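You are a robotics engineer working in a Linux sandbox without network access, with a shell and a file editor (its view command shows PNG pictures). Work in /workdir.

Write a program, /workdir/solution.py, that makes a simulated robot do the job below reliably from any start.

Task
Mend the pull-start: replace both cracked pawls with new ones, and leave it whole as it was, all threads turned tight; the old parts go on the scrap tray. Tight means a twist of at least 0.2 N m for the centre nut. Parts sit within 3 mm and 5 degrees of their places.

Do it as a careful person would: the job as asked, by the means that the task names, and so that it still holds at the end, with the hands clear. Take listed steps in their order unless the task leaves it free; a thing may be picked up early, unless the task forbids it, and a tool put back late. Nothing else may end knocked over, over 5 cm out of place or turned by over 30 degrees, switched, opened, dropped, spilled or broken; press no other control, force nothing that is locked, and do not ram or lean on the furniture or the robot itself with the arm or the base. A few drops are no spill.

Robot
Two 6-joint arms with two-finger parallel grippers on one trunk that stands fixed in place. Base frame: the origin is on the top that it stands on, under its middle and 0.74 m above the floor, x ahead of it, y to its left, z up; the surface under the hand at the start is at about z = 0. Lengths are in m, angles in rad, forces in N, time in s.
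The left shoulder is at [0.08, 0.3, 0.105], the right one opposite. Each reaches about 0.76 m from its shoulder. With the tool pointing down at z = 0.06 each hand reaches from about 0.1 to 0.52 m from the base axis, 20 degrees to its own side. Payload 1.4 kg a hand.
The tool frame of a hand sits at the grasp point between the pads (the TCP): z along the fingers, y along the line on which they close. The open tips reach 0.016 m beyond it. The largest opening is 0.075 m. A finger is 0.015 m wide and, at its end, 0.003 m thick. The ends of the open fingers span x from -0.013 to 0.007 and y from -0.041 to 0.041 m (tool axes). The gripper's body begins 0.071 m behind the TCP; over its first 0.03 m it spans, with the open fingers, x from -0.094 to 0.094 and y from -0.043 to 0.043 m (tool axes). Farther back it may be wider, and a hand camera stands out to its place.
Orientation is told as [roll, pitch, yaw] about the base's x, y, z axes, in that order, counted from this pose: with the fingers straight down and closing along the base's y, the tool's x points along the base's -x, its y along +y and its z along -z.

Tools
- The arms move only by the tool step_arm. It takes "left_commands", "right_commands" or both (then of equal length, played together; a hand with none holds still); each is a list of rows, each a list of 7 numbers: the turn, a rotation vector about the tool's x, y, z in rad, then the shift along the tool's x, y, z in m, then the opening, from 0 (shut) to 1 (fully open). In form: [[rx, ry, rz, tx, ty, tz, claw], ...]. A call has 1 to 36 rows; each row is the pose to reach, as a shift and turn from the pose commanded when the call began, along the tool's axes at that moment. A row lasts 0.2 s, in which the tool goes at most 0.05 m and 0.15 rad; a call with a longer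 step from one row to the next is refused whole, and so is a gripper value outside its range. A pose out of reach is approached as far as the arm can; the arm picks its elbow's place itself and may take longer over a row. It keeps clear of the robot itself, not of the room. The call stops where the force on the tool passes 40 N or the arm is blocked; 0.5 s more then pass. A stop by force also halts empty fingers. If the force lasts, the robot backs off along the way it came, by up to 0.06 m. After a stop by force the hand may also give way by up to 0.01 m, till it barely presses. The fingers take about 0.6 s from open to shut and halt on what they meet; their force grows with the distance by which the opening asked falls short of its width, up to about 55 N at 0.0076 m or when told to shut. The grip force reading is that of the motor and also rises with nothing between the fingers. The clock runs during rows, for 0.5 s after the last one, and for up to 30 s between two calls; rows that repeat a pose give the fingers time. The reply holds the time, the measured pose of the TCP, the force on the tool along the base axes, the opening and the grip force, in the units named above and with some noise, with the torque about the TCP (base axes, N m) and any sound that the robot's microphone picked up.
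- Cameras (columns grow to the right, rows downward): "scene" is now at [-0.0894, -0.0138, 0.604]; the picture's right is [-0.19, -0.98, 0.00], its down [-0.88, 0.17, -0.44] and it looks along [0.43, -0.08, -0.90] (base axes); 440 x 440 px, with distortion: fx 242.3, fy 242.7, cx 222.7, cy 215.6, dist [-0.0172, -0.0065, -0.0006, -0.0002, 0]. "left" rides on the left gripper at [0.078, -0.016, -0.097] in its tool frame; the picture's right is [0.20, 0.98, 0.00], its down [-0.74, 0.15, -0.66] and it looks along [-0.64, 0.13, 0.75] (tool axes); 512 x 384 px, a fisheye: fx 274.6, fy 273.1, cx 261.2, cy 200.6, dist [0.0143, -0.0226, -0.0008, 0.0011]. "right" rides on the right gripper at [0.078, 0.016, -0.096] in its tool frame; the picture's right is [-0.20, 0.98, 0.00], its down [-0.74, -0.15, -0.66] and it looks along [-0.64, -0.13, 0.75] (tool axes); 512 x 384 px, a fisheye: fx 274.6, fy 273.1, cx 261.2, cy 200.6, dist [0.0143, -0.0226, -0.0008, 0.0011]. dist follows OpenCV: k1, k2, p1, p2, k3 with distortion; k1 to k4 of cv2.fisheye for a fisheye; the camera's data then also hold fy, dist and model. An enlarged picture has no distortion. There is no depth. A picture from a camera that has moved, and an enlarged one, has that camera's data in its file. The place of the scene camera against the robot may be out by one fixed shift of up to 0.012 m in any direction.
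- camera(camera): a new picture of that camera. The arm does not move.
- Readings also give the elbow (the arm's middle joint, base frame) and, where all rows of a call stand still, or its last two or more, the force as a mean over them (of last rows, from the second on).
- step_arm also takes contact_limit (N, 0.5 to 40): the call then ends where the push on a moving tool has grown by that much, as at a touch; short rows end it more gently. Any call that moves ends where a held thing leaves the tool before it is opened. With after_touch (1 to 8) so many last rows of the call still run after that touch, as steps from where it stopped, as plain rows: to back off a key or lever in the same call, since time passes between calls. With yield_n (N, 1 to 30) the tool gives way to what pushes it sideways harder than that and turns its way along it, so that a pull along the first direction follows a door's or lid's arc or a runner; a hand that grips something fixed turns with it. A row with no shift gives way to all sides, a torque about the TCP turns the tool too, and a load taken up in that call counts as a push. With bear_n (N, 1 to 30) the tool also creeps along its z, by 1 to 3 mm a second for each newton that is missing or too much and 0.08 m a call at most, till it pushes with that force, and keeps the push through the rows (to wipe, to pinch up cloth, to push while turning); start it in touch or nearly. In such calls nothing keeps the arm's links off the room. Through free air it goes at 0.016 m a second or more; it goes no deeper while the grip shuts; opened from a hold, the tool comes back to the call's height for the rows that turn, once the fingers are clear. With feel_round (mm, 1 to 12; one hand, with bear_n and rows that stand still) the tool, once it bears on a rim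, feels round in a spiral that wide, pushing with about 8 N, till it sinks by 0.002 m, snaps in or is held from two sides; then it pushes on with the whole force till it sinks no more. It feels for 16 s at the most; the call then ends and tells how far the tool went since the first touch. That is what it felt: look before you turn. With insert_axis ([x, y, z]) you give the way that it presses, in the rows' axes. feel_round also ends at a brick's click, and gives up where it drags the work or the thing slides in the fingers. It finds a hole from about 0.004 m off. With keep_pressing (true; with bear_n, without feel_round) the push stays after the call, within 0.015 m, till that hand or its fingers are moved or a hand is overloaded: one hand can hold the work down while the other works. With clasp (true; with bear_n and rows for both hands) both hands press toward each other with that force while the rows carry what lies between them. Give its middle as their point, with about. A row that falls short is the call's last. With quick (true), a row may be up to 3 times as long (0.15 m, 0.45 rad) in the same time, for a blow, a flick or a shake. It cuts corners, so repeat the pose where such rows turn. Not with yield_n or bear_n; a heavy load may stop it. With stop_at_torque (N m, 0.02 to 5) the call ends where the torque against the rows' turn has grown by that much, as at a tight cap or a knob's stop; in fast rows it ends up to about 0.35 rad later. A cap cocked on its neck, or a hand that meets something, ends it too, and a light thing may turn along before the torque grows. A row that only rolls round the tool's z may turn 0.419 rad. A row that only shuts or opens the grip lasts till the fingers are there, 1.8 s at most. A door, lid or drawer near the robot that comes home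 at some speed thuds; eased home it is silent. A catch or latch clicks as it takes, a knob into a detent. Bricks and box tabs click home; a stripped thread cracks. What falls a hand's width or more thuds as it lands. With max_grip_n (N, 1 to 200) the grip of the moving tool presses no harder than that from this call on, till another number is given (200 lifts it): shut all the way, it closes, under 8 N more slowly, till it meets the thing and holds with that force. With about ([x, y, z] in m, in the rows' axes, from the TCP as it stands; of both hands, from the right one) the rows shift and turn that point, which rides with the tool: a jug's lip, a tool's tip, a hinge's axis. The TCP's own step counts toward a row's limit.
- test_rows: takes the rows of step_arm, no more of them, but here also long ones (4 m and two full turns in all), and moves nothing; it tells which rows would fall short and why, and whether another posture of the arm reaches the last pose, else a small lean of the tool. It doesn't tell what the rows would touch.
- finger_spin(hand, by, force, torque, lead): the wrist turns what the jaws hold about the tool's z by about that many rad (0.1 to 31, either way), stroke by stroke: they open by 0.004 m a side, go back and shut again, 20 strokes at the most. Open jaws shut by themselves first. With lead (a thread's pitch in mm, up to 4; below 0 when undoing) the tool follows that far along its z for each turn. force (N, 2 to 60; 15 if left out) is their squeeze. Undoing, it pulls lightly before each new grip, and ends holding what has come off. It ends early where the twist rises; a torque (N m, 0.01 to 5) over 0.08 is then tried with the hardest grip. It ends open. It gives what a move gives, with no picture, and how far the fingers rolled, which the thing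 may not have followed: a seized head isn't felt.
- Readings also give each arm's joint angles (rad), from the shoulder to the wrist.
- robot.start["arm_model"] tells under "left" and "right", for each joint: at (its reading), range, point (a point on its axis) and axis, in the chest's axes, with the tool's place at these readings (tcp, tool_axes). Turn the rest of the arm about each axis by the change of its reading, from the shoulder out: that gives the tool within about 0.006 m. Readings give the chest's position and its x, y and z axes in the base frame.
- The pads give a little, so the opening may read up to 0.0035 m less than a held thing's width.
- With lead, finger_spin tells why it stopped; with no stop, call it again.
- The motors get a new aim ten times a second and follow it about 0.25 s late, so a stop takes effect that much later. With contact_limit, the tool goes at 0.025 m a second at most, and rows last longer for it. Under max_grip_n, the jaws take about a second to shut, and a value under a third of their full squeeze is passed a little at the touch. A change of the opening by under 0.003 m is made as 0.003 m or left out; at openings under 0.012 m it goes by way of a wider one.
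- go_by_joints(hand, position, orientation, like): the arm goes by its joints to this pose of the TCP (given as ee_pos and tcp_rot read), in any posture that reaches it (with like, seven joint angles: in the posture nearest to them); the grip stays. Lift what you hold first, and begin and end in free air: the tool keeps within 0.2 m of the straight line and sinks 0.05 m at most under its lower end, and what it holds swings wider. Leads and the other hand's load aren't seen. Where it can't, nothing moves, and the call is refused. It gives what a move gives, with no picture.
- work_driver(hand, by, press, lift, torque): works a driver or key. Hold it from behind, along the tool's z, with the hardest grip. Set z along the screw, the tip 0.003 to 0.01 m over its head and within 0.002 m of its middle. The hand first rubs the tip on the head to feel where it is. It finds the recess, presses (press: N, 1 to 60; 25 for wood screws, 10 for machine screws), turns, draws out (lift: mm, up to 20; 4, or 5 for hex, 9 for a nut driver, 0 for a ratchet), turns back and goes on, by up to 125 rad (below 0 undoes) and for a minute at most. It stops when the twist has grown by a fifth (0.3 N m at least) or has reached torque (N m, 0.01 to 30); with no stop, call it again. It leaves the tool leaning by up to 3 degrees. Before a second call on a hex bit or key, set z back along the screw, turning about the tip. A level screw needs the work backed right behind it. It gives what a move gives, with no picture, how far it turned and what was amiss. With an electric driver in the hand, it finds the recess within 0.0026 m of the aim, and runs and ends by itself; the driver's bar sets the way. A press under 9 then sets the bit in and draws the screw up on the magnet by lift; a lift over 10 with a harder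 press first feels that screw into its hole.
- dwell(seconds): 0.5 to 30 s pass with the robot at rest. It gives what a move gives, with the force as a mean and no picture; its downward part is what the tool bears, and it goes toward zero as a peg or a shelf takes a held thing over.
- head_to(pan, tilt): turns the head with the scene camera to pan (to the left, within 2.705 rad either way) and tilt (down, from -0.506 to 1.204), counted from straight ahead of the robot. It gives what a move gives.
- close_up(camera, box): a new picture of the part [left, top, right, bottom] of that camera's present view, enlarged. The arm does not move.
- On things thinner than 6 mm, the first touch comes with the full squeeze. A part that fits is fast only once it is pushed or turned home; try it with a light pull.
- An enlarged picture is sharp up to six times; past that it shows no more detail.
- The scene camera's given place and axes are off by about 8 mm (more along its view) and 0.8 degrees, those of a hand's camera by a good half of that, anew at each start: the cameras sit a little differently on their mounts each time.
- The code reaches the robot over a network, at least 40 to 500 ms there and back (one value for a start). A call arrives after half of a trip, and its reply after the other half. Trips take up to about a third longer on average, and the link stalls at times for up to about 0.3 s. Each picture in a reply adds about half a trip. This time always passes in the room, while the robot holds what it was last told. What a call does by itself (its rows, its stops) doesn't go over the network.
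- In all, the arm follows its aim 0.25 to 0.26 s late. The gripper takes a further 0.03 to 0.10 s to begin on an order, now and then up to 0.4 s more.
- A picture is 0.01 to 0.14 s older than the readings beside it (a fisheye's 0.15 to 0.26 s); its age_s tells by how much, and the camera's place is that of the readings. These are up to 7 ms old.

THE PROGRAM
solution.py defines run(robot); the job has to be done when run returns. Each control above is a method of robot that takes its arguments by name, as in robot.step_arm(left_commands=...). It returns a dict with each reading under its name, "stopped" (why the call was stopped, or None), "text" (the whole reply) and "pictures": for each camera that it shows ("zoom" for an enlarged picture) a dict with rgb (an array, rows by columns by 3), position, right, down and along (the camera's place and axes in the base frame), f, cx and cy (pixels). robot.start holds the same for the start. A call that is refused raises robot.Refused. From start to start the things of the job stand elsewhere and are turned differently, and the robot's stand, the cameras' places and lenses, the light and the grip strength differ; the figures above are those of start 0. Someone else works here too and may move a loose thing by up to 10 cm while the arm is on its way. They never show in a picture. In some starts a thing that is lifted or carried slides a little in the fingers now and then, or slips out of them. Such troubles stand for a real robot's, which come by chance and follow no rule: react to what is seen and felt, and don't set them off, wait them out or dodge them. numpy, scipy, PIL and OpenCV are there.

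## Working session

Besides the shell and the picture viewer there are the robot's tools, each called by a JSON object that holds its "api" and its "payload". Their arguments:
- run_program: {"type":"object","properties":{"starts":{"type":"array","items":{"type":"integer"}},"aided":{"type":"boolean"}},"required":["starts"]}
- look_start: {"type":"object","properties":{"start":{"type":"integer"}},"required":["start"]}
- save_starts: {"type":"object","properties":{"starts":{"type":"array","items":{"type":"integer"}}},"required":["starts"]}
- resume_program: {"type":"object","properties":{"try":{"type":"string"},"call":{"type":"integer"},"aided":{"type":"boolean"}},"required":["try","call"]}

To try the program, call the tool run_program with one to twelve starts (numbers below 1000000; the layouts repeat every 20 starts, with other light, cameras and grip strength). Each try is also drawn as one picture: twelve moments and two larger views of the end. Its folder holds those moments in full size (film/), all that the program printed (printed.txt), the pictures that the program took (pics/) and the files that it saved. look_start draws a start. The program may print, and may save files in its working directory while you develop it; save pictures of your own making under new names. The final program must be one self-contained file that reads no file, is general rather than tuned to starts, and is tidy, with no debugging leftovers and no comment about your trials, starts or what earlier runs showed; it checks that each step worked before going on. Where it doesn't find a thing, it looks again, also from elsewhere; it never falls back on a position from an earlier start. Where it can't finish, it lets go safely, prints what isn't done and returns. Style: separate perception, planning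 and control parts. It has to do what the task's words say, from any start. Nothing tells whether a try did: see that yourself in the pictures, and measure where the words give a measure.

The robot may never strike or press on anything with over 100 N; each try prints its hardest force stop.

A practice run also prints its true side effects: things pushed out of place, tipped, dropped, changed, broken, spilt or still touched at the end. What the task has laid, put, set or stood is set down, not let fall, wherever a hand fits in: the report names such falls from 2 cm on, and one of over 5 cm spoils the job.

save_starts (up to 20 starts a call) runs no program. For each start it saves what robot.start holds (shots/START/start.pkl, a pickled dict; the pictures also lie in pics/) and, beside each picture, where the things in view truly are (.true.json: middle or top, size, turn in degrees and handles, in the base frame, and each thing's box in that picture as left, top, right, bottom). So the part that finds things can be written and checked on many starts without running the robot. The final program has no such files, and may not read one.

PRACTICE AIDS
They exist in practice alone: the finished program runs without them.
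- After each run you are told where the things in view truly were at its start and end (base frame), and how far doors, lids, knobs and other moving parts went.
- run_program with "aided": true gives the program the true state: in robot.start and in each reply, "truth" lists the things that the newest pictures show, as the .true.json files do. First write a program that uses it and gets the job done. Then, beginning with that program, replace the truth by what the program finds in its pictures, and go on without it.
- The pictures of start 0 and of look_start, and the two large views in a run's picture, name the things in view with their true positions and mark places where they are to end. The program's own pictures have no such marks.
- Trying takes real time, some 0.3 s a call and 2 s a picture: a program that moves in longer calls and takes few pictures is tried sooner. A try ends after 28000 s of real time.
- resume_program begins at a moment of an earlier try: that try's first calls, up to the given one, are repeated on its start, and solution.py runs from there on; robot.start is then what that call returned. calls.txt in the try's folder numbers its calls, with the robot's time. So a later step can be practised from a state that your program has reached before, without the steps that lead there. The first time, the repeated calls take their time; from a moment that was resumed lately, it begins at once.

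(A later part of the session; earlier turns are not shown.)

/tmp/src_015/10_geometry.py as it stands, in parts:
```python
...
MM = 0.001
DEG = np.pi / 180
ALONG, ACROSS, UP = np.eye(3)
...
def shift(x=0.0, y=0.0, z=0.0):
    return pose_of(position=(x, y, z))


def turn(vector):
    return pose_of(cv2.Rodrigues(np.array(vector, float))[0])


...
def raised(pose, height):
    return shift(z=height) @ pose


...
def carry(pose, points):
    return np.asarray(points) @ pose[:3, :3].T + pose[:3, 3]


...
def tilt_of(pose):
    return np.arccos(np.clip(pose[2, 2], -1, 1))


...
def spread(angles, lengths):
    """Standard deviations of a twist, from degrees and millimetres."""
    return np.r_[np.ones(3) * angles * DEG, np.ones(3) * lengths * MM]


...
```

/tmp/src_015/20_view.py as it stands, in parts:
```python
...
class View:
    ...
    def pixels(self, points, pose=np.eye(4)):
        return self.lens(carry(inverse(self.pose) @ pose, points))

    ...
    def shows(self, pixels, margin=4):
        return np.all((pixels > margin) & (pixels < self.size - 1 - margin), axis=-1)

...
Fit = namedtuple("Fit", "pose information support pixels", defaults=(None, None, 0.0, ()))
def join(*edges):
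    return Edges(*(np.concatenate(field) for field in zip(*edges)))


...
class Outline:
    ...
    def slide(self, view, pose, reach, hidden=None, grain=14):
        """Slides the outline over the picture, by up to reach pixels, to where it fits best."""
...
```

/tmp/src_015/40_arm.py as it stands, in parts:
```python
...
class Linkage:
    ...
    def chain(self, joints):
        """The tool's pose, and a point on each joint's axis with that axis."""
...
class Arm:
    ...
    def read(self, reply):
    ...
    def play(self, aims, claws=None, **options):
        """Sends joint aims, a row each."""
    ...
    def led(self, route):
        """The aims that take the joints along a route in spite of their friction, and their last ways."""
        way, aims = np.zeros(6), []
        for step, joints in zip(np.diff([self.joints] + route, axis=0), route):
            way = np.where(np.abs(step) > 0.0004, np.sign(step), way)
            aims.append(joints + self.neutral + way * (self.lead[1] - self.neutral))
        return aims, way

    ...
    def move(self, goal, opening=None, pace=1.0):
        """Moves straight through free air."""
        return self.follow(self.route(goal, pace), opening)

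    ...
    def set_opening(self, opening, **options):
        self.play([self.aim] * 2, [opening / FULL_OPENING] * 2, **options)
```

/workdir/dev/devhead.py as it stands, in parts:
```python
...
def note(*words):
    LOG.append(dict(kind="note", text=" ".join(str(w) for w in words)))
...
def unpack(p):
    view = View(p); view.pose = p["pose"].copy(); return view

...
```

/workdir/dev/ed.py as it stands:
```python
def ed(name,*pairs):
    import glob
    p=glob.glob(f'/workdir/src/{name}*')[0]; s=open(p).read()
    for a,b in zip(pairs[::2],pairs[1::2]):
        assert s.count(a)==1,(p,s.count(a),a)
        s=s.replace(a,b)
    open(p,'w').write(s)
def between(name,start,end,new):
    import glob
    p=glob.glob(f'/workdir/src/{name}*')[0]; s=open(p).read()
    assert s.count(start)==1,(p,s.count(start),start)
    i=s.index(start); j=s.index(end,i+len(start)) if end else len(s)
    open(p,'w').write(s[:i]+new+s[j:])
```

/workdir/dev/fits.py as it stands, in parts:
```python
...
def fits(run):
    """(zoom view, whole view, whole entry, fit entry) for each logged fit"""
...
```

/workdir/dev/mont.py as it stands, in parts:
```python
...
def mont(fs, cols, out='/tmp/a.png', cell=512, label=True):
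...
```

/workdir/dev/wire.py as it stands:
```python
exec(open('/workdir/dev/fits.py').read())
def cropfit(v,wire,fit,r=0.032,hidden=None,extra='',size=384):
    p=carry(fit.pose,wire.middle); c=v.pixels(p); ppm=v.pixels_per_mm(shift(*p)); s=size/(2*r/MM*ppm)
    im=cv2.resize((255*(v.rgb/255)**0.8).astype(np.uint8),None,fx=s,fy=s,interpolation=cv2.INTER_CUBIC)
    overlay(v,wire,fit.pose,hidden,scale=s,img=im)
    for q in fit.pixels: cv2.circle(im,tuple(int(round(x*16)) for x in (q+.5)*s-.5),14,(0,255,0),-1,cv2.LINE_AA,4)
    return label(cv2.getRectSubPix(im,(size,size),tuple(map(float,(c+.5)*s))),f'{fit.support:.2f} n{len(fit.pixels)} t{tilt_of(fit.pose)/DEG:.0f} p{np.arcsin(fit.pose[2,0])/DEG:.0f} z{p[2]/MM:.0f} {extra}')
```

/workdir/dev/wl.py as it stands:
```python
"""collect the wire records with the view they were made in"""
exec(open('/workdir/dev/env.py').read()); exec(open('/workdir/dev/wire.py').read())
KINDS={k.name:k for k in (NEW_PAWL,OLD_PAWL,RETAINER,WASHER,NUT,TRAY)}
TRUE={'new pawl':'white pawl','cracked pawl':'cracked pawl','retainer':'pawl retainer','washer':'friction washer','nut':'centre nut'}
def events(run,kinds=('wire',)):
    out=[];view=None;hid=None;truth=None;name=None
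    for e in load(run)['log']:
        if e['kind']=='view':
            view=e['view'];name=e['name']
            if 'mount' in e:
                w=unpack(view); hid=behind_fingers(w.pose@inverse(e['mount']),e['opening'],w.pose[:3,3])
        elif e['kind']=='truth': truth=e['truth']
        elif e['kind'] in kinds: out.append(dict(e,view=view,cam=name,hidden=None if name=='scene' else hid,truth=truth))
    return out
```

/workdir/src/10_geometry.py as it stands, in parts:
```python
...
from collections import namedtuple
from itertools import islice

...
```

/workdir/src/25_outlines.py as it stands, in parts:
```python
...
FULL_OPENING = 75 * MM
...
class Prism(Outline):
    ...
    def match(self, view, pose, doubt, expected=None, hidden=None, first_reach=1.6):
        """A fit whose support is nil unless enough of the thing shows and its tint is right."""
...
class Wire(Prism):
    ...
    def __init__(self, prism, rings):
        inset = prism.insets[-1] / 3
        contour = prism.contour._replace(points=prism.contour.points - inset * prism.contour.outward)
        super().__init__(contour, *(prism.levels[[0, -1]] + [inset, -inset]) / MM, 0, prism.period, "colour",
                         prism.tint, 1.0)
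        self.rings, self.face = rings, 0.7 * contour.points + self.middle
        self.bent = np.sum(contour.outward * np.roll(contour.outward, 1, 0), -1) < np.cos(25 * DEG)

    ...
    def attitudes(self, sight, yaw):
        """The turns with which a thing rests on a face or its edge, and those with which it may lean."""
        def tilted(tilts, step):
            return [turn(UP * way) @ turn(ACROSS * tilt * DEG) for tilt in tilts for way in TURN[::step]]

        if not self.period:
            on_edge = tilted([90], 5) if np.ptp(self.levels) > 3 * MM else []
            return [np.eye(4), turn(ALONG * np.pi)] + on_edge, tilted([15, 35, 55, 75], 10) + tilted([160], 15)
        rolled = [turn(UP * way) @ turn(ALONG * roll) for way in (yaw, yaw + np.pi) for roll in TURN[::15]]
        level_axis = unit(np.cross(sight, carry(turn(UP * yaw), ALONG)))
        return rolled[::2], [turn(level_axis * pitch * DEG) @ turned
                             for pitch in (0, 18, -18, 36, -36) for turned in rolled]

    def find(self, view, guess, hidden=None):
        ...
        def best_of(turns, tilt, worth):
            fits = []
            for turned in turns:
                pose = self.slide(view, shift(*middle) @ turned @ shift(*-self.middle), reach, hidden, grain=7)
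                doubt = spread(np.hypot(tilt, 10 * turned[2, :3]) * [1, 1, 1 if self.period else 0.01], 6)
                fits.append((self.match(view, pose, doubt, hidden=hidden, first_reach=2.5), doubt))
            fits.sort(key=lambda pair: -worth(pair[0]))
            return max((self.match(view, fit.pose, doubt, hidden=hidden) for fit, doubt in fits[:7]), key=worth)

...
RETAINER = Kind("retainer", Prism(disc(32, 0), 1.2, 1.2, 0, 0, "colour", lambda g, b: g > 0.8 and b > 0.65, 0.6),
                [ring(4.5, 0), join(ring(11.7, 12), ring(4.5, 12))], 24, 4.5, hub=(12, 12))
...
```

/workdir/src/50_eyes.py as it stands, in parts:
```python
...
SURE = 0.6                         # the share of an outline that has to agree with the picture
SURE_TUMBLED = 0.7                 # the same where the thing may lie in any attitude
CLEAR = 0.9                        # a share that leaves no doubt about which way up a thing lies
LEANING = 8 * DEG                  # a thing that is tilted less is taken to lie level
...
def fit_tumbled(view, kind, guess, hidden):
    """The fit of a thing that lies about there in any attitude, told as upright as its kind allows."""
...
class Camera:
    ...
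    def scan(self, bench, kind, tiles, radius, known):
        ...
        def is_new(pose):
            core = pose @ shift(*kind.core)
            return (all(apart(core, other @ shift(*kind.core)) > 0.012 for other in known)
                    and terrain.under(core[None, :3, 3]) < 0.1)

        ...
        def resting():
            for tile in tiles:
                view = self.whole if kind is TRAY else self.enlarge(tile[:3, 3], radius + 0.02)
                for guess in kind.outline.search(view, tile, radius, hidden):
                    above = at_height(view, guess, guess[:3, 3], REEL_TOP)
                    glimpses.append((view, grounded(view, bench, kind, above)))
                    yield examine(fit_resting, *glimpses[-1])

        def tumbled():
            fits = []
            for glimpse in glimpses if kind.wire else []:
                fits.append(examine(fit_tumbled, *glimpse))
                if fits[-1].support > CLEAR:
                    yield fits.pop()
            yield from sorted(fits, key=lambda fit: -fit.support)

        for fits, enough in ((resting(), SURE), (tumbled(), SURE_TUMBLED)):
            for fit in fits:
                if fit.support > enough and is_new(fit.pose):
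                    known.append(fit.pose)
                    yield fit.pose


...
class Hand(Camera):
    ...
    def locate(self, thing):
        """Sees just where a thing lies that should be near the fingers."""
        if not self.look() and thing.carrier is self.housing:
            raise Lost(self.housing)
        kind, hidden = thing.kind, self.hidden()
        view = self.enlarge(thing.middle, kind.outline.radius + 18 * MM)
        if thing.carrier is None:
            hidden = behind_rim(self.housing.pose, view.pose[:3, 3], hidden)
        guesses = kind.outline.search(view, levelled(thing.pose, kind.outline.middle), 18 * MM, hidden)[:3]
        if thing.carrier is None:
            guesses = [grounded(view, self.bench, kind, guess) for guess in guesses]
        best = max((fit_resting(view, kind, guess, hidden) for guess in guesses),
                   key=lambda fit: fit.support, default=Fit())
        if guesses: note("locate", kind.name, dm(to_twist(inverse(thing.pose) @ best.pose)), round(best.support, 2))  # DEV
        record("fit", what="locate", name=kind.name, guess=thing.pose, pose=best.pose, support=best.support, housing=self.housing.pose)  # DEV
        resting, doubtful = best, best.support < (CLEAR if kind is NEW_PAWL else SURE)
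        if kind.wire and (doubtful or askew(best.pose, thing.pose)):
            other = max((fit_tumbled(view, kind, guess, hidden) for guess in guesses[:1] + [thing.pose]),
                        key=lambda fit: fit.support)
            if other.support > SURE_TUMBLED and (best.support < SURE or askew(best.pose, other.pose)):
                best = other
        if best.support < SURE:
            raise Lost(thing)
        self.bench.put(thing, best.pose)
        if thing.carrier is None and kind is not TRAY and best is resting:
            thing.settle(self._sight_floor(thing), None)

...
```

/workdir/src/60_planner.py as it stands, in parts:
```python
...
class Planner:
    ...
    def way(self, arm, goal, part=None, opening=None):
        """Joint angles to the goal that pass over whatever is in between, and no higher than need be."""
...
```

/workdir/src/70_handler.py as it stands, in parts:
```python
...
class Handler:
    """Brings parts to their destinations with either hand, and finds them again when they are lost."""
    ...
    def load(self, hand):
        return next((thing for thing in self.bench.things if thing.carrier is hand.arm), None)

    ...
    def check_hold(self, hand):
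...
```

```bash
cd /workdir; cat > /tmp/e.py <<'E'
exec(open('/workdir/dev/ed.py').read())
ed('25','''            on_edge = tilted([90], 5) if np.ptp(self.levels) > 3 * MM else []
            return [np.eye(4), turn(ALONG * np.pi)] + on_edge, tilted([15, 35, 55, 75], 10) + tilted([160], 15)
''','''            overturned = [turn(ALONG * np.pi)] + tilted([90], 5) if self.stout else []
            return [np.eye(4)] + overturned, tilted([15, 35, 55, 75], 10)
''','''        self.bent = ''','''        self.stout = np.ptp(self.levels) > 3 * MM
        self.sure = 0.7 if self.stout else 0.6         # the least support that is believed
        self.bent = ''')
ed('50','''SURE_TUMBLED = 0.7                 # the same where the thing may lie in any attitude
''','','other.support > SURE_TUMBLED','other.support > kind.wire.sure',
'''        for fits, enough in ((resting(), SURE), (tumbled(), SURE_TUMBLED)):
            for fit in fits:
                if fit.support > enough and is_new(fit.pose):
                    known.append(fit.pose)
                    yield fit.pose
''','''        for fit in chain(resting(), tumbled()):
            if fit.support > SURE and is_new(fit.pose):
                known.append(fit.pose)
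                yield fit.pose
''','yield from sorted(fits, key=lambda fit: -fit.support)','yield from sorted((fit for fit in fits if fit.support > kind.wire.sure), key=lambda fit: -fit.support)')
ed('10','from itertools import islice','from itertools import chain, islice')
E
python3 /tmp/e.py
cat > /tmp/a.py <<'E'
exec(open('/workdir/dev/wl.py').read())
ev=events('015_start103',('wire','fit')); ims=[]
for n in (73,74):
    e=ev[n]; v=unpack(e['view']); k=RETAINER; w=k.wire
    f=fit_tumbled(v,k,e['guess'],e['hidden']); ims.append(cropfit(v,w,f,0.05,e['hidden'],'new'))
e=ev[74]; ims.append(cropfit(v,w,Fit(e['guess']),0.05,e['hidden'],'guess'))
for ds in (6,12):
  for tl in (10,4):
    f=w.match(v,e['guess'],spread([tl,tl,.1],ds),hidden=e['hidden'],first_reach=2.5); f=w.match(v,f.pose,spread([tl,tl,.1],ds),hidden=e['hidden']); ims.append(cropfit(v,w,f,0.05,e['hidden'],'direct'))
mont(ims[:6],3,cell=384)
E
python3 /tmp/a.py
```

```text
(no output)
```

View /tmp/a.png

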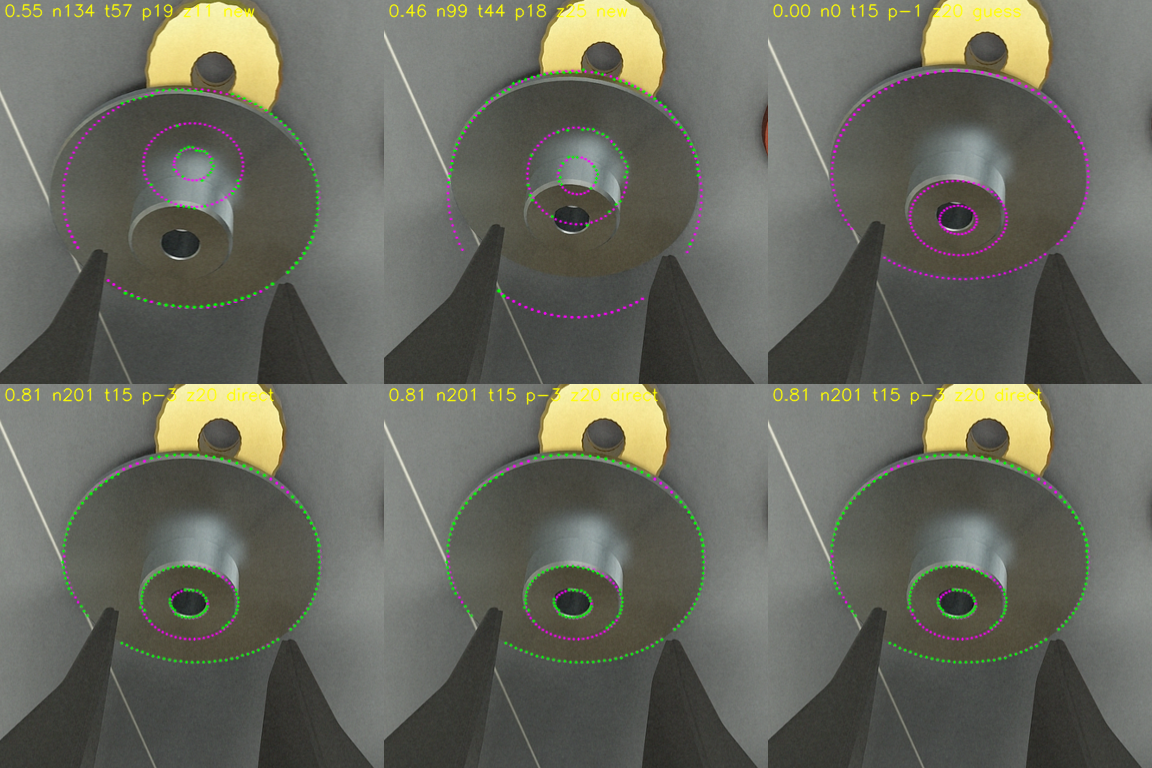

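```bash
cd /workdir; cat > /tmp/e.py <<'E'
exec(open('/workdir/dev/ed.py').read())
ed('25','''                pose = self.slide(view, shift(*middle) @ turned @ shift(*-self.middle), reach, hidden, grain=7)
                doubt = spread(np.hypot(tilt, 10 * turned[2, :3]) * [1, 1, 1 if self.period else 0.01], 6)
                fits.append((self.match(view, pose, doubt, hidden=hidden, first_reach=2.5), doubt))
''','''                start = shift(*middle) @ turned @ shift(*-self.middle)
                doubt = spread(np.hypot(tilt, 10 * turned[2, :3]) * [1, 1, 1 if self.period else 0.01], 6)
                for pose in (start, self.slide(view, start, reach, hidden, grain=10)):
                    fits.append((self.match(view, pose, doubt, hidden=hidden, first_reach=2.5), doubt))
''')
E
python3 /tmp/e.py
cat > /tmp/a.py <<'E'
exec(open('/workdir/dev/wl.py').read())
t=time.time(); N=0
for run,nm,c in [('015_start103','retainer',(385,247)),('015_start119','nut',(310,148)),('014_start42','retainer',(255,143)),('014_start47','new pawl',(205,38)),('014_start41','new pawl',(218,33))]:
    out=[];last=None
    for n,e in enumerate(events(run,('wire',))):
        if e['name']!=nm: continue
        k=KINDS[nm]; p=carry(e['pose'],k.wire.middle)/MM; v=unpack(e['view'])
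        if np.hypot(p[0]-c[0],p[1]-c[1])>18 or not v.shows(v.pixels(p*MM)): continue
        f=fit_tumbled(v,k,e['guess'],e['hidden']); N+=1
        out.append(f"{e['cam'][0]} {e['support']:.2f}/{tilt_of(e['pose'])/DEG:.0f}->{f.support:.2f}/{tilt_of(f.pose)/DEG:.0f}")
    print(run,'; '.join(out))
print((time.time()-t)/N)
E
python3 /tmp/a.py
cat > exp/chaos.py <<'E'
STOP_AFTER = 11
_travel = Handler.travel
DROPS = {}
def travel(self, hand, goal, opening=None):
    global RNG
    if "RNG" not in globals(): RNG = np.random.default_rng(int(hand.arm.robot.start["pictures"]["scene"]["rgb"].sum()))
    part, arm = self.load(hand), hand.arm
    key = (id(part), self.bench.new_pawls[0].carrier is self.bench.housing)
    if part is not None and key not in DROPS and part.width == part.kind.width:
        DROPS[key] = True
        if RNG.random() < 0.55:
            aims = arm.led(self.planner.way(arm, goal, part, opening))[0]
            k = min(int(RNG.integers(2, 8)), len(aims) - 1); aims = (aims + aims[-1:] * 3)[:k + 3]
            wide = (part.width + 0.006) / FULL_OPENING
            arm.play(aims, [arm.claw] * k + [wide] * 3)
            note("DROP", part.kind.name, k, part.middle / MM)
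            arm.move(raised(arm.pose, 0.02)); arm.set_opening(0)
            self.check_hold(hand)
    return _travel(self, hand, goal, opening)
Handler.travel = travel
E
python3 dev/build.py exp/chaos.py
```

```text
015_start103 s 0.85/83->0.65/16; l 0.90/15->0.94/15; l 0.60/22->0.69/16; l 0.55/57->0.77/16; l 0.43/44->0.88/14; s 0.88/83->0.69/16; l 0.60/14->0.95/15; l 0.54/25->0.54/25; s 0.86/83->0.67/16; l 0.92/15->0.92/15; l 0.63/19->0.62/20; l 0.90/16->0.90/16; l 0.96/14->0.96/14
015_start119 s 0.89/22->0.89/22; l 0.96/22->0.96/22; l 0.97/22->0.97/22
014_start42 s 0.49/54->0.71/47
014_start47 s 0.87/90->0.87/90; l 0.57/92->0.57/92; l 0.57/92->0.62/141; s 0.88/90->0.88/90; l 0.57/92->0.62/37; l 0.62/139->0.60/37
014_start41 s 0.64/56->0.64/91; s 0.65/57->0.70/94; s 0.58/90->0.70/93
2.6114774025403538
2393 lines
```

```bash
cd /workdir; sed -i 's/for pitch in (0, 18, -18, 36, -36) for/for pitch in range(-54, 55, 18) for/' src/25_outlines.py; python3 /tmp/a.py | tail -3; python3 dev/build.py exp/chaos.py
```

```text
014_start47 s 0.87/90->0.87/90; l 0.57/92->0.86/94; l 0.57/92->0.82/129; s 0.88/90->0.88/90; l 0.57/92->0.82/51; l 0.62/139->0.76/87
014_start41 s 0.64/56->0.64/91; s 0.65/57->0.70/59; s 0.58/90->0.70/93
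3.368848076233497
2393 lines
```

{"api": "run_program", "payload": {"starts": [120,121,122,123,125,127,129,132,136,137], "aided": true}}

```text
start 120: the program ran to its end; ended at 674 s after 312 calls; force stops 0; side effects: none; picture: runs/016_start120/film.png
truly, at the start (base frame, m): white pawl middle [0.255, -0.03, 0.017], turned 138.0 degrees; white pawl middle [0.175, -0.058, 0.017], turned -99.0 degrees; pawl retainer middle [0.265, 0.1, 0.059], turned -90.0 degrees; friction washer middle [0.265, 0.1, 0.068], turned -90.0 degrees; centre nut middle [0.265, 0.1, 0.079], turned -90.0 degrees; cracked pawl middle [0.236, 0.086, 0.047], turned -105.0 degrees; cracked pawl middle [0.294, 0.114, 0.047], turned 75.0 degrees; scrap tray middle [0.405, -0.101, 0.024], turned -102.0 degrees; blue t-shirt middle [0.326, -0.417, 0.05], its own corners (two of the hem, then the upper outer ends) [[0.369, -0.318, 0.006], [0.35, -0.35, 0.005], [0.286, -0.32, 0.034], [0.301, -0.32, 0.008]], the middle of its top edge [0.305, -0.475, 0.082], 12% lying open; washing basket middle [0.32, -0.42, 0.045], turned 0.0 degrees; pull-start job board middle [0.3, 0.1, 0.005], turned -90.0 degrees; pull-start middle [0.291, 0.1, 0.046], turned -90.0 degrees; pull-start leaflet middle [0.576, 0.096, 0.133], turned -89.0 degrees
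truly, at the end (base frame, m): white pawl middle [0.236, 0.085, 0.047], turned -105.0 degrees; white pawl middle [0.293, 0.113, 0.047], turned 75.0 degrees; pawl retainer middle [0.321, 0.182, 0.03], turned -55.0 degrees; friction washer middle [0.314, 0.292, 0.014], turned -39.0 degrees; centre nut middle [0.262, 0.198, 0.018], turned -20.0 degrees; cracked pawl middle [0.41, -0.074, 0.021], turned -146.0 degrees; cracked pawl middle [0.4, -0.122, 0.021], turned -146.0 degrees; scrap tray middle [0.405, -0.101, 0.024], turned -102.0 degrees; blue t-shirt middle [0.326, -0.417, 0.05], its own corners (two of the hem, then the upper outer ends) [[0.369, -0.318, 0.006], [0.35, -0.35, 0.005], [0.286, -0.32, 0.034], [0.301, -0.32, 0.008]], the middle of its top edge [0.305, -0.475, 0.082], 12% lying open; washing basket middle [0.32, -0.42, 0.045], turned 0.0 degrees; pull-start middle [0.29, 0.1, 0.046], turned -90.0 degrees; pull-start job board middle [0.3, 0.1, 0.005], turned -90.0 degrees; pull-start leaflet middle [0.576, 0.096, 0.133], turned -89.0 degrees
The nut slipped out of the left hand.
The washer slipped out of the left hand.
The retainer slipped out of the left hand.
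The cracked pawl slipped out of the left hand.
The new pawl slipped out of the right hand.
Could not fit the retainer: no hand has room and reach for the retainer.
Not done: fit the retainer; fit the washer; start the nut; run the nut down; tighten the nut.

start 121: the program ran to its end; ended at 1120 s after 651 calls; force stops 0; side effects: none; picture: runs/016_start121/film.png
truly, at the start (base frame, m): white pawl middle [0.191, -0.127, 0.017], turned 5.0 degrees; white pawl middle [0.272, -0.137, 0.017], turned -106.0 degrees; pawl retainer middle [0.265, 0.1, 0.059], turned -90.0 degrees; centre nut middle [0.265, 0.1, 0.079], turned -90.0 degrees; cracked pawl middle [0.236, 0.086, 0.047], turned -105.0 degrees; cracked pawl middle [0.294, 0.114, 0.047], turned 75.0 degrees; scrap tray middle [0.383, -0.112, 0.024], turned 178.0 degrees; blue t-shirt middle [0.326, -0.417, 0.05], its own corners (two of the hem, then the upper outer ends) [[0.369, -0.318, 0.006], [0.35, -0.35, 0.005], [0.286, -0.32, 0.034], [0.301, -0.32, 0.008]], the middle of its top edge [0.305, -0.475, 0.082], 12% lying open; washing basket middle [0.32, -0.42, 0.045], turned 0.0 degrees; pull-start job board middle [0.3, 0.1, 0.005], turned -90.0 degrees; pull-start middle [0.291, 0.1, 0.046], turned -90.0 degrees; pull-start leaflet middle [0.586, 0.114, 0.133], turned -91.0 degrees
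truly, at the end (base frame, m): white pawl middle [0.236, 0.084, 0.047], turned -105.0 degrees; white pawl middle [0.294, 0.113, 0.047], turned 75.0 degrees; pawl retainer middle [0.265, 0.098, 0.059], turned -61.0 degrees; friction washer middle [0.265, 0.099, 0.068], turned -46.0 degrees; centre nut middle [0.265, 0.099, 0.079], turned -45.0 degrees; cracked pawl middle [0.36, -0.11, 0.021], turned -136.0 degrees; cracked pawl middle [0.406, -0.111, 0.021], turned 133.0 degrees; scrap tray middle [0.383, -0.112, 0.024], turned 178.0 degrees; blue t-shirt middle [0.326, -0.417, 0.05], its own corners (two of the hem, then the upper outer ends) [[0.369, -0.318, 0.006], [0.35, -0.35, 0.005], [0.286, -0.32, 0.034], [0.301, -0.32, 0.008]], the middle of its top edge [0.305, -0.475, 0.082], 12% lying open; washing basket middle [0.32, -0.42, 0.045], turned 0.0 degrees; pull-start middle [0.291, 0.099, 0.046], turned -90.0 degrees; pull-start job board middle [0.3, 0.1, 0.005], turned -90.0 degrees; pull-start leaflet middle [0.586, 0.114, 0.133], turned -91.0 degrees
The nut slipped out of the left hand.
The retainer slipped out of the left hand.
The new pawl slipped out of the left hand.
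The washer slipped out of the left hand.
The nut slipped out of the left hand.
Could not start the nut: after several tries, a thing is not to be seen.
Not done: start the nut; run the nut down; tighten the nut.

start 122: the program ran to its end; ended at 616 s after 389 calls; force stops 0; side effects: none; picture: runs/016_start122/film.png
truly, at the start (base frame, m): white pawl middle [0.16, -0.026, 0.017], turned -49.0 degrees; white pawl middle [0.166, -0.073, 0.017], turned 176.0 degrees; pawl retainer middle [0.265, 0.15, 0.059], turned -90.0 degrees; friction washer middle [0.265, 0.15, 0.068], turned -90.0 degrees; centre nut middle [0.265, 0.15, 0.079], turned -90.0 degrees; cracked pawl middle [0.236, 0.136, 0.047], turned -105.0 degrees; cracked pawl middle [0.294, 0.164, 0.047], turned 75.0 degrees; scrap tray middle [0.382, -0.046, 0.024], turned 45.0 degrees; blue t-shirt middle [0.326, -0.367, 0.05], its own corners (two of the hem, then the upper outer ends) [[0.369, -0.268, 0.006], [0.35, -0.3, 0.005], [0.286, -0.27, 0.035], [0.301, -0.27, 0.008]], the middle of its top edge [0.304, -0.426, 0.082], 12% lying open; washing basket middle [0.32, -0.37, 0.045], turned 0.0 degrees; pull-start job board middle [0.3, 0.15, 0.005], turned -90.0 degrees; pull-start middle [0.291, 0.15, 0.046], turned -90.0 degrees; pull-start leaflet middle [0.584, 0.147, 0.133], turned -92.0 degrees
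truly, at the end (base frame, m): white pawl middle [0.293, 0.165, 0.047], turned 75.0 degrees; white pawl middle [0.236, 0.137, 0.047], turned -104.0 degrees; pawl retainer middle [0.265, 0.151, 0.059], turned -33.0 degrees; friction washer middle [0.265, 0.151, 0.068], turned -66.0 degrees; centre nut middle [0.264, 0.151, 0.086], turned -36.0 degrees; cracked pawl middle [0.366, -0.062, 0.021], turned 44.0 degrees; cracked pawl middle [0.399, -0.028, 0.021], turned 135.0 degrees; scrap tray middle [0.382, -0.046, 0.024], turned 45.0 degrees; blue t-shirt middle [0.326, -0.367, 0.05], its own corners (two of the hem, then the upper outer ends) [[0.369, -0.268, 0.006], [0.35, -0.3, 0.005], [0.286, -0.27, 0.034], [0.301, -0.27, 0.008]], the middle of its top edge [0.304, -0.425, 0.082], 12% lying open; washing basket middle [0.32, -0.37, 0.045], turned 0.0 degrees; pull-start middle [0.29, 0.151, 0.046], turned -90.0 degrees; pull-start job board middle [0.3, 0.15, 0.005], turned -90.0 degrees; pull-start leaflet middle [0.584, 0.147, 0.133], turned -92.0 degrees
The washer slipped out of the left hand.
The cracked pawl slipped out of the right hand.
The new pawl slipped out of the left hand.
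The retainer slipped out of the left hand.
The washer slipped out of the left hand.
Both pawls are replaced and the nut is tight.

start 123: the program ran to its end; ended at 327 s after 178 calls; force stops 0; side effects: none; picture: runs/016_start123/film.png
truly, at the start (base frame, m): white pawl middle [0.308, -0.179, 0.017], turned -21.0 degrees; white pawl middle [0.211, -0.153, 0.017], turned 78.0 degrees; pawl retainer middle [0.315, 0.05, 0.059], turned -90.0 degrees; centre nut middle [0.315, 0.05, 0.079], turned -90.0 degrees; cracked pawl middle [0.286, 0.036, 0.047], turned -105.0 degrees; cracked pawl middle [0.344, 0.064, 0.047], turned 75.0 degrees; scrap tray middle [0.411, -0.147, 0.024], turned 95.0 degrees; blue t-shirt middle [0.376, -0.467, 0.05], its own corners (two of the hem, then the upper outer ends) [[0.419, -0.368, 0.006], [0.4, -0.4, 0.005], [0.336, -0.37, 0.034], [0.351, -0.37, 0.008]], the middle of its top edge [0.355, -0.525, 0.082], 12% lying open; washing basket middle [0.37, -0.47, 0.045], turned 0.0 degrees; pull-start middle [0.341, 0.05, 0.046], turned -90.0 degrees; pull-start job board middle [0.35, 0.05, 0.005], turned -90.0 degrees; pull-start leaflet middle [0.638, 0.019, 0.133], turned -90.0 degrees
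truly, at the end (base frame, m): white pawl middle [0.308, -0.179, 0.017], turned -21.0 degrees; white pawl middle [0.211, -0.153, 0.017], turned 78.0 degrees; pawl retainer middle [0.409, 0.186, 0.017], turned -64.0 degrees; friction washer middle [0.377, 0.244, 0.014], turned -28.0 degrees; centre nut middle [0.318, 0.245, 0.018], turned -152.0 degrees; cracked pawl middle [0.286, 0.037, 0.047], turned -105.0 degrees; cracked pawl middle [0.343, 0.065, 0.047], turned 75.0 degrees; scrap tray middle [0.411, -0.147, 0.024], turned 95.0 degrees; blue t-shirt middle [0.376, -0.467, 0.05], its own corners (two of the hem, then the upper outer ends) [[0.419, -0.368, 0.006], [0.4, -0.4, 0.005], [0.336, -0.37, 0.034], [0.351, -0.37, 0.008]], the middle of its top edge [0.355, -0.525, 0.082], 12% lying open; washing basket middle [0.37, -0.47, 0.045], turned 0.0 degrees; pull-start middle [0.341, 0.051, 0.046], turned -90.0 degrees; pull-start job board middle [0.35, 0.05, 0.005], turned -90.0 degrees; pull-start leaflet middle [0.638, 0.019, 0.133], turned -90.0 degrees
The retainer slipped out of the left hand.
Could not scrap the first cracked pawl: the right hand does not make out its fingers and the housing.
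Not done: scrap the first cracked pawl; scrap the second cracked pawl; fit the first new pawl; fit the second new pawl; fit the retainer; fit the washer; start the nut; run the nut down; tighten the nut.

start 125: the program ran to its end; ended at 561 s after 370 calls; force stops 0; side effects: none; picture: runs/016_start125/film.png
truly, at the start (base frame, m): white pawl middle [0.241, -0.171, 0.017], turned -127.0 degrees; white pawl middle [0.28, -0.134, 0.017], turned -90.0 degrees; pawl retainer middle [0.265, 0.05, 0.059], turned -90.0 degrees; friction washer middle [0.265, 0.05, 0.068], turned -90.0 degrees; centre nut middle [0.265, 0.05, 0.079], turned -90.0 degrees; cracked pawl middle [0.236, 0.036, 0.047], turned -105.0 degrees; cracked pawl middle [0.294, 0.064, 0.047], turned 75.0 degrees; scrap tray middle [0.375, -0.155, 0.024], turned -90.0 degrees; blue t-shirt middle [0.326, -0.467, 0.05], its own corners (two of the hem, then the upper outer ends) [[0.369, -0.368, 0.006], [0.35, -0.4, 0.005], [0.286, -0.37, 0.034], [0.301, -0.37, 0.008]], the middle of its top edge [0.305, -0.525, 0.082], 12% lying open; washing basket middle [0.32, -0.47, 0.045], turned 0.0 degrees; pull-start job board middle [0.3, 0.05, 0.005], turned -90.0 degrees; pull-start middle [0.291, 0.05, 0.046], turned -90.0 degrees; pull-start leaflet middle [0.58, 0.049, 0.133], turned -91.0 degrees
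truly, at the end (base frame, m): white pawl middle [0.294, 0.061, 0.047], turned 74.0 degrees; white pawl middle [0.236, 0.034, 0.047], turned -105.0 degrees; pawl retainer middle [0.265, 0.048, 0.059], turned -89.0 degrees; friction washer middle [0.265, 0.048, 0.068], turned -92.0 degrees; centre nut middle [0.265, 0.048, 0.086], turned -13.0 degrees; cracked pawl middle [0.377, -0.13, 0.021], turned 45.0 degrees; cracked pawl middle [0.377, -0.18, 0.021], turned 44.0 degrees; scrap tray middle [0.375, -0.155, 0.024], turned -90.0 degrees; blue t-shirt middle [0.326, -0.467, 0.05], its own corners (two of the hem, then the upper outer ends) [[0.369, -0.368, 0.006], [0.35, -0.4, 0.005], [0.286, -0.37, 0.034], [0.301, -0.37, 0.008]], the middle of its top edge [0.305, -0.525, 0.082], 12% lying open; washing basket middle [0.32, -0.47, 0.045], turned 0.0 degrees; pull-start middle [0.291, 0.048, 0.046], turned -90.0 degrees; pull-start job board middle [0.3, 0.05, 0.005], turned -90.0 degrees; pull-start leaflet middle [0.58, 0.049, 0.133], turned -91.0 degrees
The retainer slipped out of the left hand.
The cracked pawl slipped out of the right hand.
The nut slipped out of the left hand.
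Both pawls are replaced and the nut is tight.

start 127: the program ran to its end; ended at 1406 s after 696 calls; force stops 0; side effects: none; picture: runs/016_start127/film.png
truly, at the start (base frame, m): white pawl middle [0.132, -0.112, 0.012], turned 172.0 degrees; white pawl middle [0.179, -0.073, 0.017], turned 10.0 degrees; pawl retainer middle [0.265, 0.1, 0.059], turned -90.0 degrees; centre nut middle [0.265, 0.1, 0.079], turned -90.0 degrees; cracked pawl middle [0.236, 0.086, 0.047], turned -105.0 degrees; cracked pawl middle [0.294, 0.114, 0.047], turned 75.0 degrees; scrap tray middle [0.356, -0.103, 0.024], turned -66.0 degrees; blue t-shirt middle [0.326, -0.417, 0.05], its own corners (two of the hem, then the upper outer ends) [[0.369, -0.318, 0.006], [0.35, -0.35, 0.005], [0.286, -0.32, 0.034], [0.301, -0.32, 0.008]], the middle of its top edge [0.305, -0.475, 0.082], 12% lying open; washing basket middle [0.32, -0.42, 0.045], turned 0.0 degrees; pull-start job board middle [0.3, 0.1, 0.005], turned -90.0 degrees; pull-start middle [0.291, 0.1, 0.046], turned -90.0 degrees; pull-start leaflet middle [0.578, 0.094, 0.133], turned -93.0 degrees
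truly, at the end (base frame, m): white pawl middle [0.236, 0.083, 0.047], turned -102.0 degrees; white pawl middle [0.292, 0.113, 0.047], turned 78.0 degrees; pawl retainer middle [0.264, 0.098, 0.059], turned -122.0 degrees; friction washer middle [0.264, 0.098, 0.068], turned -86.0 degrees; centre nut middle [0.264, 0.098, 0.079], turned -157.0 degrees; cracked pawl middle [0.398, -0.165, 0.021], turned -51.0 degrees; cracked pawl middle [0.429, -0.21, 0.021], turned 174.0 degrees; scrap tray middle [0.413, -0.191, 0.024], turned -51.0 degrees; blue t-shirt middle [0.326, -0.417, 0.05], its own corners (two of the hem, then the upper outer ends) [[0.369, -0.318, 0.006], [0.35, -0.35, 0.005], [0.286, -0.32, 0.034], [0.301, -0.32, 0.008]], the middle of its top edge [0.305, -0.475, 0.082], 12% lying open; washing basket middle [0.32, -0.42, 0.045], turned 0.0 degrees; pull-start middle [0.29, 0.099, 0.046], turned -88.0 degrees; pull-start job board middle [0.3, 0.1, 0.005], turned -90.0 degrees; pull-start leaflet middle [0.578, 0.094, 0.133], turned -93.0 degrees
The nut slipped out of the left hand.
The retainer slipped out of the left hand.
The cracked pawl slipped out of the left hand.
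The new pawl slipped out of the right hand.
The retainer slipped out of the left hand.
Could not start the nut: after several tries, it did not succeed.
Not done: start the nut; run the nut down; tighten the nut.

start 129: the program ran to its end; ended at 962 s after 439 calls; force stops 0; side effects: none; picture: runs/016_start129/film.png
truly, at the start (base frame, m): white pawl middle [0.299, -0.076, 0.017], turned -77.0 degrees; white pawl middle [0.184, -0.105, 0.013], turned -2.0 degrees; pawl retainer middle [0.315, 0.1, 0.059], turned -90.0 degrees; friction washer middle [0.315, 0.1, 0.068], turned -90.0 degrees; centre nut middle [0.315, 0.1, 0.079], turned -90.0 degrees; cracked pawl middle [0.286, 0.086, 0.047], turned -105.0 degrees; cracked pawl middle [0.344, 0.114, 0.047], turned 75.0 degrees; scrap tray middle [0.461, -0.087, 0.024], turned -95.0 degrees; blue t-shirt middle [0.376, -0.417, 0.05], its own corners (two of the hem, then the upper outer ends) [[0.419, -0.318, 0.006], [0.4, -0.35, 0.005], [0.336, -0.32, 0.034], [0.351, -0.32, 0.008]], the middle of its top edge [0.355, -0.475, 0.082], 12% lying open; washing basket middle [0.37, -0.42, 0.045], turned 0.0 degrees; pull-start middle [0.341, 0.1, 0.046], turned -90.0 degrees; pull-start job board middle [0.35, 0.1, 0.005], turned -90.0 degrees; pull-start leaflet middle [0.63, 0.1, 0.133], turned -90.0 degrees
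truly, at the end (base frame, m): white pawl middle [0.343, 0.114, 0.047], turned 75.0 degrees; white pawl middle [0.286, 0.086, 0.047], turned -105.0 degrees; pawl retainer middle [0.315, 0.1, 0.059], turned -45.0 degrees; friction washer middle [0.315, 0.1, 0.068], turned 14.0 degrees; centre nut middle [0.315, 0.1, 0.086], turned 72.0 degrees; cracked pawl middle [0.461, -0.062, 0.021], turned -140.0 degrees; cracked pawl middle [0.457, -0.109, 0.021], turned -50.0 degrees; scrap tray middle [0.461, -0.087, 0.024], turned -95.0 degrees; blue t-shirt middle [0.376, -0.417, 0.05], its own corners (two of the hem, then the upper outer ends) [[0.419, -0.318, 0.006], [0.4, -0.35, 0.005], [0.336, -0.32, 0.034], [0.351, -0.32, 0.008]], the middle of its top edge [0.355, -0.475, 0.082], 12% lying open; washing basket middle [0.37, -0.42, 0.045], turned 0.0 degrees; pull-start middle [0.341, 0.1, 0.046], turned -90.0 degrees; pull-start job board middle [0.35, 0.1, 0.005], turned -90.0 degrees; pull-start leaflet middle [0.63, 0.1, 0.133], turned -90.0 degrees
The washer slipped out of the left hand.
The cracked pawl slipped out of the right hand.
The cracked pawl slipped out of the left hand.
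The new pawl slipped out of the left hand.
The retainer slipped out of the left hand.
Both pawls are replaced and the nut is tight.

start 132: the program ran to its end; ended at 760 s after 431 calls; force stops 0; side effects: none; picture: runs/016_start132/film.png
truly, at the start (base frame, m): white pawl middle [0.221, -0.083, 0.017], turned 48.0 degrees; white pawl middle [0.325, -0.046, 0.017], turned 97.0 degrees; pawl retainer middle [0.315, 0.15, 0.059], turned -90.0 degrees; friction washer middle [0.315, 0.15, 0.068], turned -90.0 degrees; centre nut middle [0.315, 0.15, 0.079], turned -90.0 degrees; cracked pawl middle [0.286, 0.136, 0.047], turned -105.0 degrees; cracked pawl middle [0.344, 0.164, 0.047], turned 75.0 degrees; scrap tray middle [0.425, -0.055, 0.024], turned -90.0 degrees; blue t-shirt middle [0.376, -0.367, 0.049], its own corners (two of the hem, then the upper outer ends) [[0.419, -0.268, 0.006], [0.4, -0.3, 0.005], [0.336, -0.27, 0.035], [0.351, -0.27, 0.008]], the middle of its top edge [0.354, -0.426, 0.082], 12% lying open; washing basket middle [0.37, -0.37, 0.045], turned 0.0 degrees; pull-start middle [0.341, 0.15, 0.046], turned -90.0 degrees; pull-start job board middle [0.35, 0.15, 0.005], turned -90.0 degrees; pull-start leaflet middle [0.633, 0.134, 0.133], turned -92.0 degrees
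truly, at the end (base frame, m): white pawl middle [0.344, 0.164, 0.047], turned 75.0 degrees; white pawl middle [0.287, 0.136, 0.047], turned -105.0 degrees; pawl retainer middle [0.315, 0.15, 0.059], turned -56.0 degrees; friction washer middle [0.315, 0.15, 0.068], turned -91.0 degrees; centre nut middle [0.315, 0.15, 0.086], turned -34.0 degrees; cracked pawl middle [0.422, -0.03, 0.021], turned -135.0 degrees; cracked pawl middle [0.423, -0.08, 0.021], turned 135.0 degrees; scrap tray middle [0.425, -0.055, 0.024], turned -90.0 degrees; blue t-shirt middle [0.376, -0.367, 0.05], its own corners (two of the hem, then the upper outer ends) [[0.419, -0.268, 0.006], [0.4, -0.3, 0.005], [0.336, -0.27, 0.034], [0.351, -0.27, 0.008]], the middle of its top edge [0.354, -0.426, 0.082], 12% lying open; washing basket middle [0.37, -0.37, 0.045], turned 0.0 degrees; pull-start middle [0.341, 0.15, 0.046], turned -90.0 degrees; pull-start job board middle [0.35, 0.15, 0.005], turned -90.0 degrees; pull-start leaflet middle [0.633, 0.134, 0.133], turned -92.0 degrees
The washer slipped out of the left hand.
The cracked pawl slipped out of the left hand.
The new pawl slipped out of the right hand.
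The retainer slipped out of the left hand.
Both pawls are replaced and the nut is tight.

start 136: the program ran to its end; ended at 1335 s after 717 calls; force stops 0; side effects: none; picture: runs/016_start136/film.png
truly, at the start (base frame, m): white pawl middle [0.204, -0.075, 0.017], turned 26.0 degrees; white pawl middle [0.062, -0.088, 0.006], turned -65.0 degrees; pawl retainer middle [0.265, 0.1, 0.059], turned -90.0 degrees; friction washer middle [0.265, 0.1, 0.068], turned -90.0 degrees; centre nut middle [0.265, 0.1, 0.079], turned -90.0 degrees; cracked pawl middle [0.236, 0.086, 0.047], turned -105.0 degrees; cracked pawl middle [0.294, 0.114, 0.047], turned 75.0 degrees; scrap tray middle [0.375, -0.105, 0.024], turned -90.0 degrees; blue t-shirt middle [0.326, -0.417, 0.05], its own corners (two of the hem, then the upper outer ends) [[0.369, -0.318, 0.006], [0.35, -0.35, 0.005], [0.286, -0.32, 0.034], [0.301, -0.32, 0.008]], the middle of its top edge [0.305, -0.475, 0.082], 12% lying open; washing basket middle [0.32, -0.42, 0.045], turned 0.0 degrees; pull-start job board middle [0.3, 0.1, 0.005], turned -90.0 degrees; pull-start middle [0.291, 0.1, 0.046], turned -90.0 degrees; pull-start leaflet middle [0.575, 0.069, 0.133], turned -88.0 degrees
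truly, at the end (base frame, m): white pawl middle [0.293, 0.114, 0.047], turned 74.0 degrees; white pawl middle [0.235, 0.087, 0.047], turned -106.0 degrees; pawl retainer middle [0.264, 0.101, 0.059], turned -54.0 degrees; friction washer middle [0.264, 0.101, 0.068], turned -90.0 degrees; centre nut middle [0.263, 0.101, 0.079], turned -108.0 degrees; cracked pawl middle [0.378, -0.082, 0.021], turned 48.0 degrees; cracked pawl middle [0.352, -0.07, 0.021], turned 136.0 degrees; scrap tray middle [0.375, -0.105, 0.024], turned -90.0 degrees; blue t-shirt middle [0.326, -0.417, 0.05], its own corners (two of the hem, then the upper outer ends) [[0.369, -0.318, 0.006], [0.35, -0.35, 0.005], [0.286, -0.32, 0.034], [0.301, -0.32, 0.008]], the middle of its top edge [0.305, -0.475, 0.082], 12% lying open; washing basket middle [0.32, -0.42, 0.045], turned 0.0 degrees; pull-start middle [0.29, 0.101, 0.046], turned -90.0 degrees; pull-start job board middle [0.3, 0.1, 0.005], turned -90.0 degrees; pull-start leaflet middle [0.575, 0.069, 0.133], turned -88.0 degrees
The nut slipped out of the left hand.
The retainer slipped out of the left hand.
The cracked pawl slipped out of the right hand.
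The nut slipped out of the left hand.
Could not start the nut: after several tries, a thing is not to be seen.
Not done: start the nut; run the nut down; tighten the nut.

start 137: the program ran to its end; ended at 883 s after 464 calls; force stops 0; side effects: none; picture: runs/016_start137/film.png
truly, at the start (base frame, m): white pawl middle [0.117, -0.009, 0.006], turned 71.0 degrees; white pawl middle [0.212, -0.189, 0.017], turned 65.0 degrees; pawl retainer middle [0.315, 0.05, 0.059], turned -90.0 degrees; centre nut middle [0.315, 0.05, 0.079], turned -90.0 degrees; cracked pawl middle [0.286, 0.036, 0.047], turned -105.0 degrees; cracked pawl middle [0.344, 0.064, 0.047], turned 75.0 degrees; scrap tray middle [0.439, -0.14, 0.024], turned -37.0 degrees; blue t-shirt middle [0.376, -0.467, 0.05], its own corners (two of the hem, then the upper outer ends) [[0.419, -0.368, 0.006], [0.4, -0.4, 0.005], [0.336, -0.37, 0.034], [0.351, -0.37, 0.008]], the middle of its top edge [0.355, -0.525, 0.082], 12% lying open; washing basket middle [0.37, -0.47, 0.045], turned 0.0 degrees; pull-start middle [0.341, 0.05, 0.046], turned -90.0 degrees; pull-start job board middle [0.35, 0.05, 0.005], turned -90.0 degrees; pull-start leaflet middle [0.634, 0.05, 0.133], turned -91.0 degrees
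truly, at the end (base frame, m): white pawl middle [0.285, 0.034, 0.047], turned -105.0 degrees; white pawl middle [0.343, 0.062, 0.047], turned 75.0 degrees; pawl retainer middle [0.314, 0.048, 0.059], turned -90.0 degrees; friction washer middle [0.314, 0.048, 0.068], turned -90.0 degrees; centre nut middle [0.314, 0.048, 0.086], turned -176.0 degrees; cracked pawl middle [0.419, -0.123, 0.021], turned 97.0 degrees; cracked pawl middle [0.46, -0.155, 0.021], turned 8.0 degrees; scrap tray middle [0.439, -0.14, 0.024], turned -37.0 degrees; blue t-shirt middle [0.376, -0.467, 0.05], its own corners (two of the hem, then the upper outer ends) [[0.419, -0.368, 0.006], [0.4, -0.4, 0.005], [0.336, -0.37, 0.034], [0.351, -0.37, 0.008]], the middle of its top edge [0.355, -0.525, 0.082], 12% lying open; washing basket middle [0.37, -0.47, 0.045], turned 0.0 degrees; pull-start middle [0.34, 0.048, 0.046], turned -90.0 degrees; pull-start job board middle [0.35, 0.05, 0.005], turned -90.0 degrees; pull-start leaflet middle [0.634, 0.05, 0.133], turned -91.0 degrees
The nut slipped out of the left hand.
The cracked pawl slipped out of the right hand.
The cracked pawl slipped out of the left hand.
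The new pawl slipped out of the right hand.
The new pawl slipped out of the right hand.
The retainer slipped out of the left hand.
The nut slipped out of the left hand.
Both pawls are replaced and the nut is tight.
```

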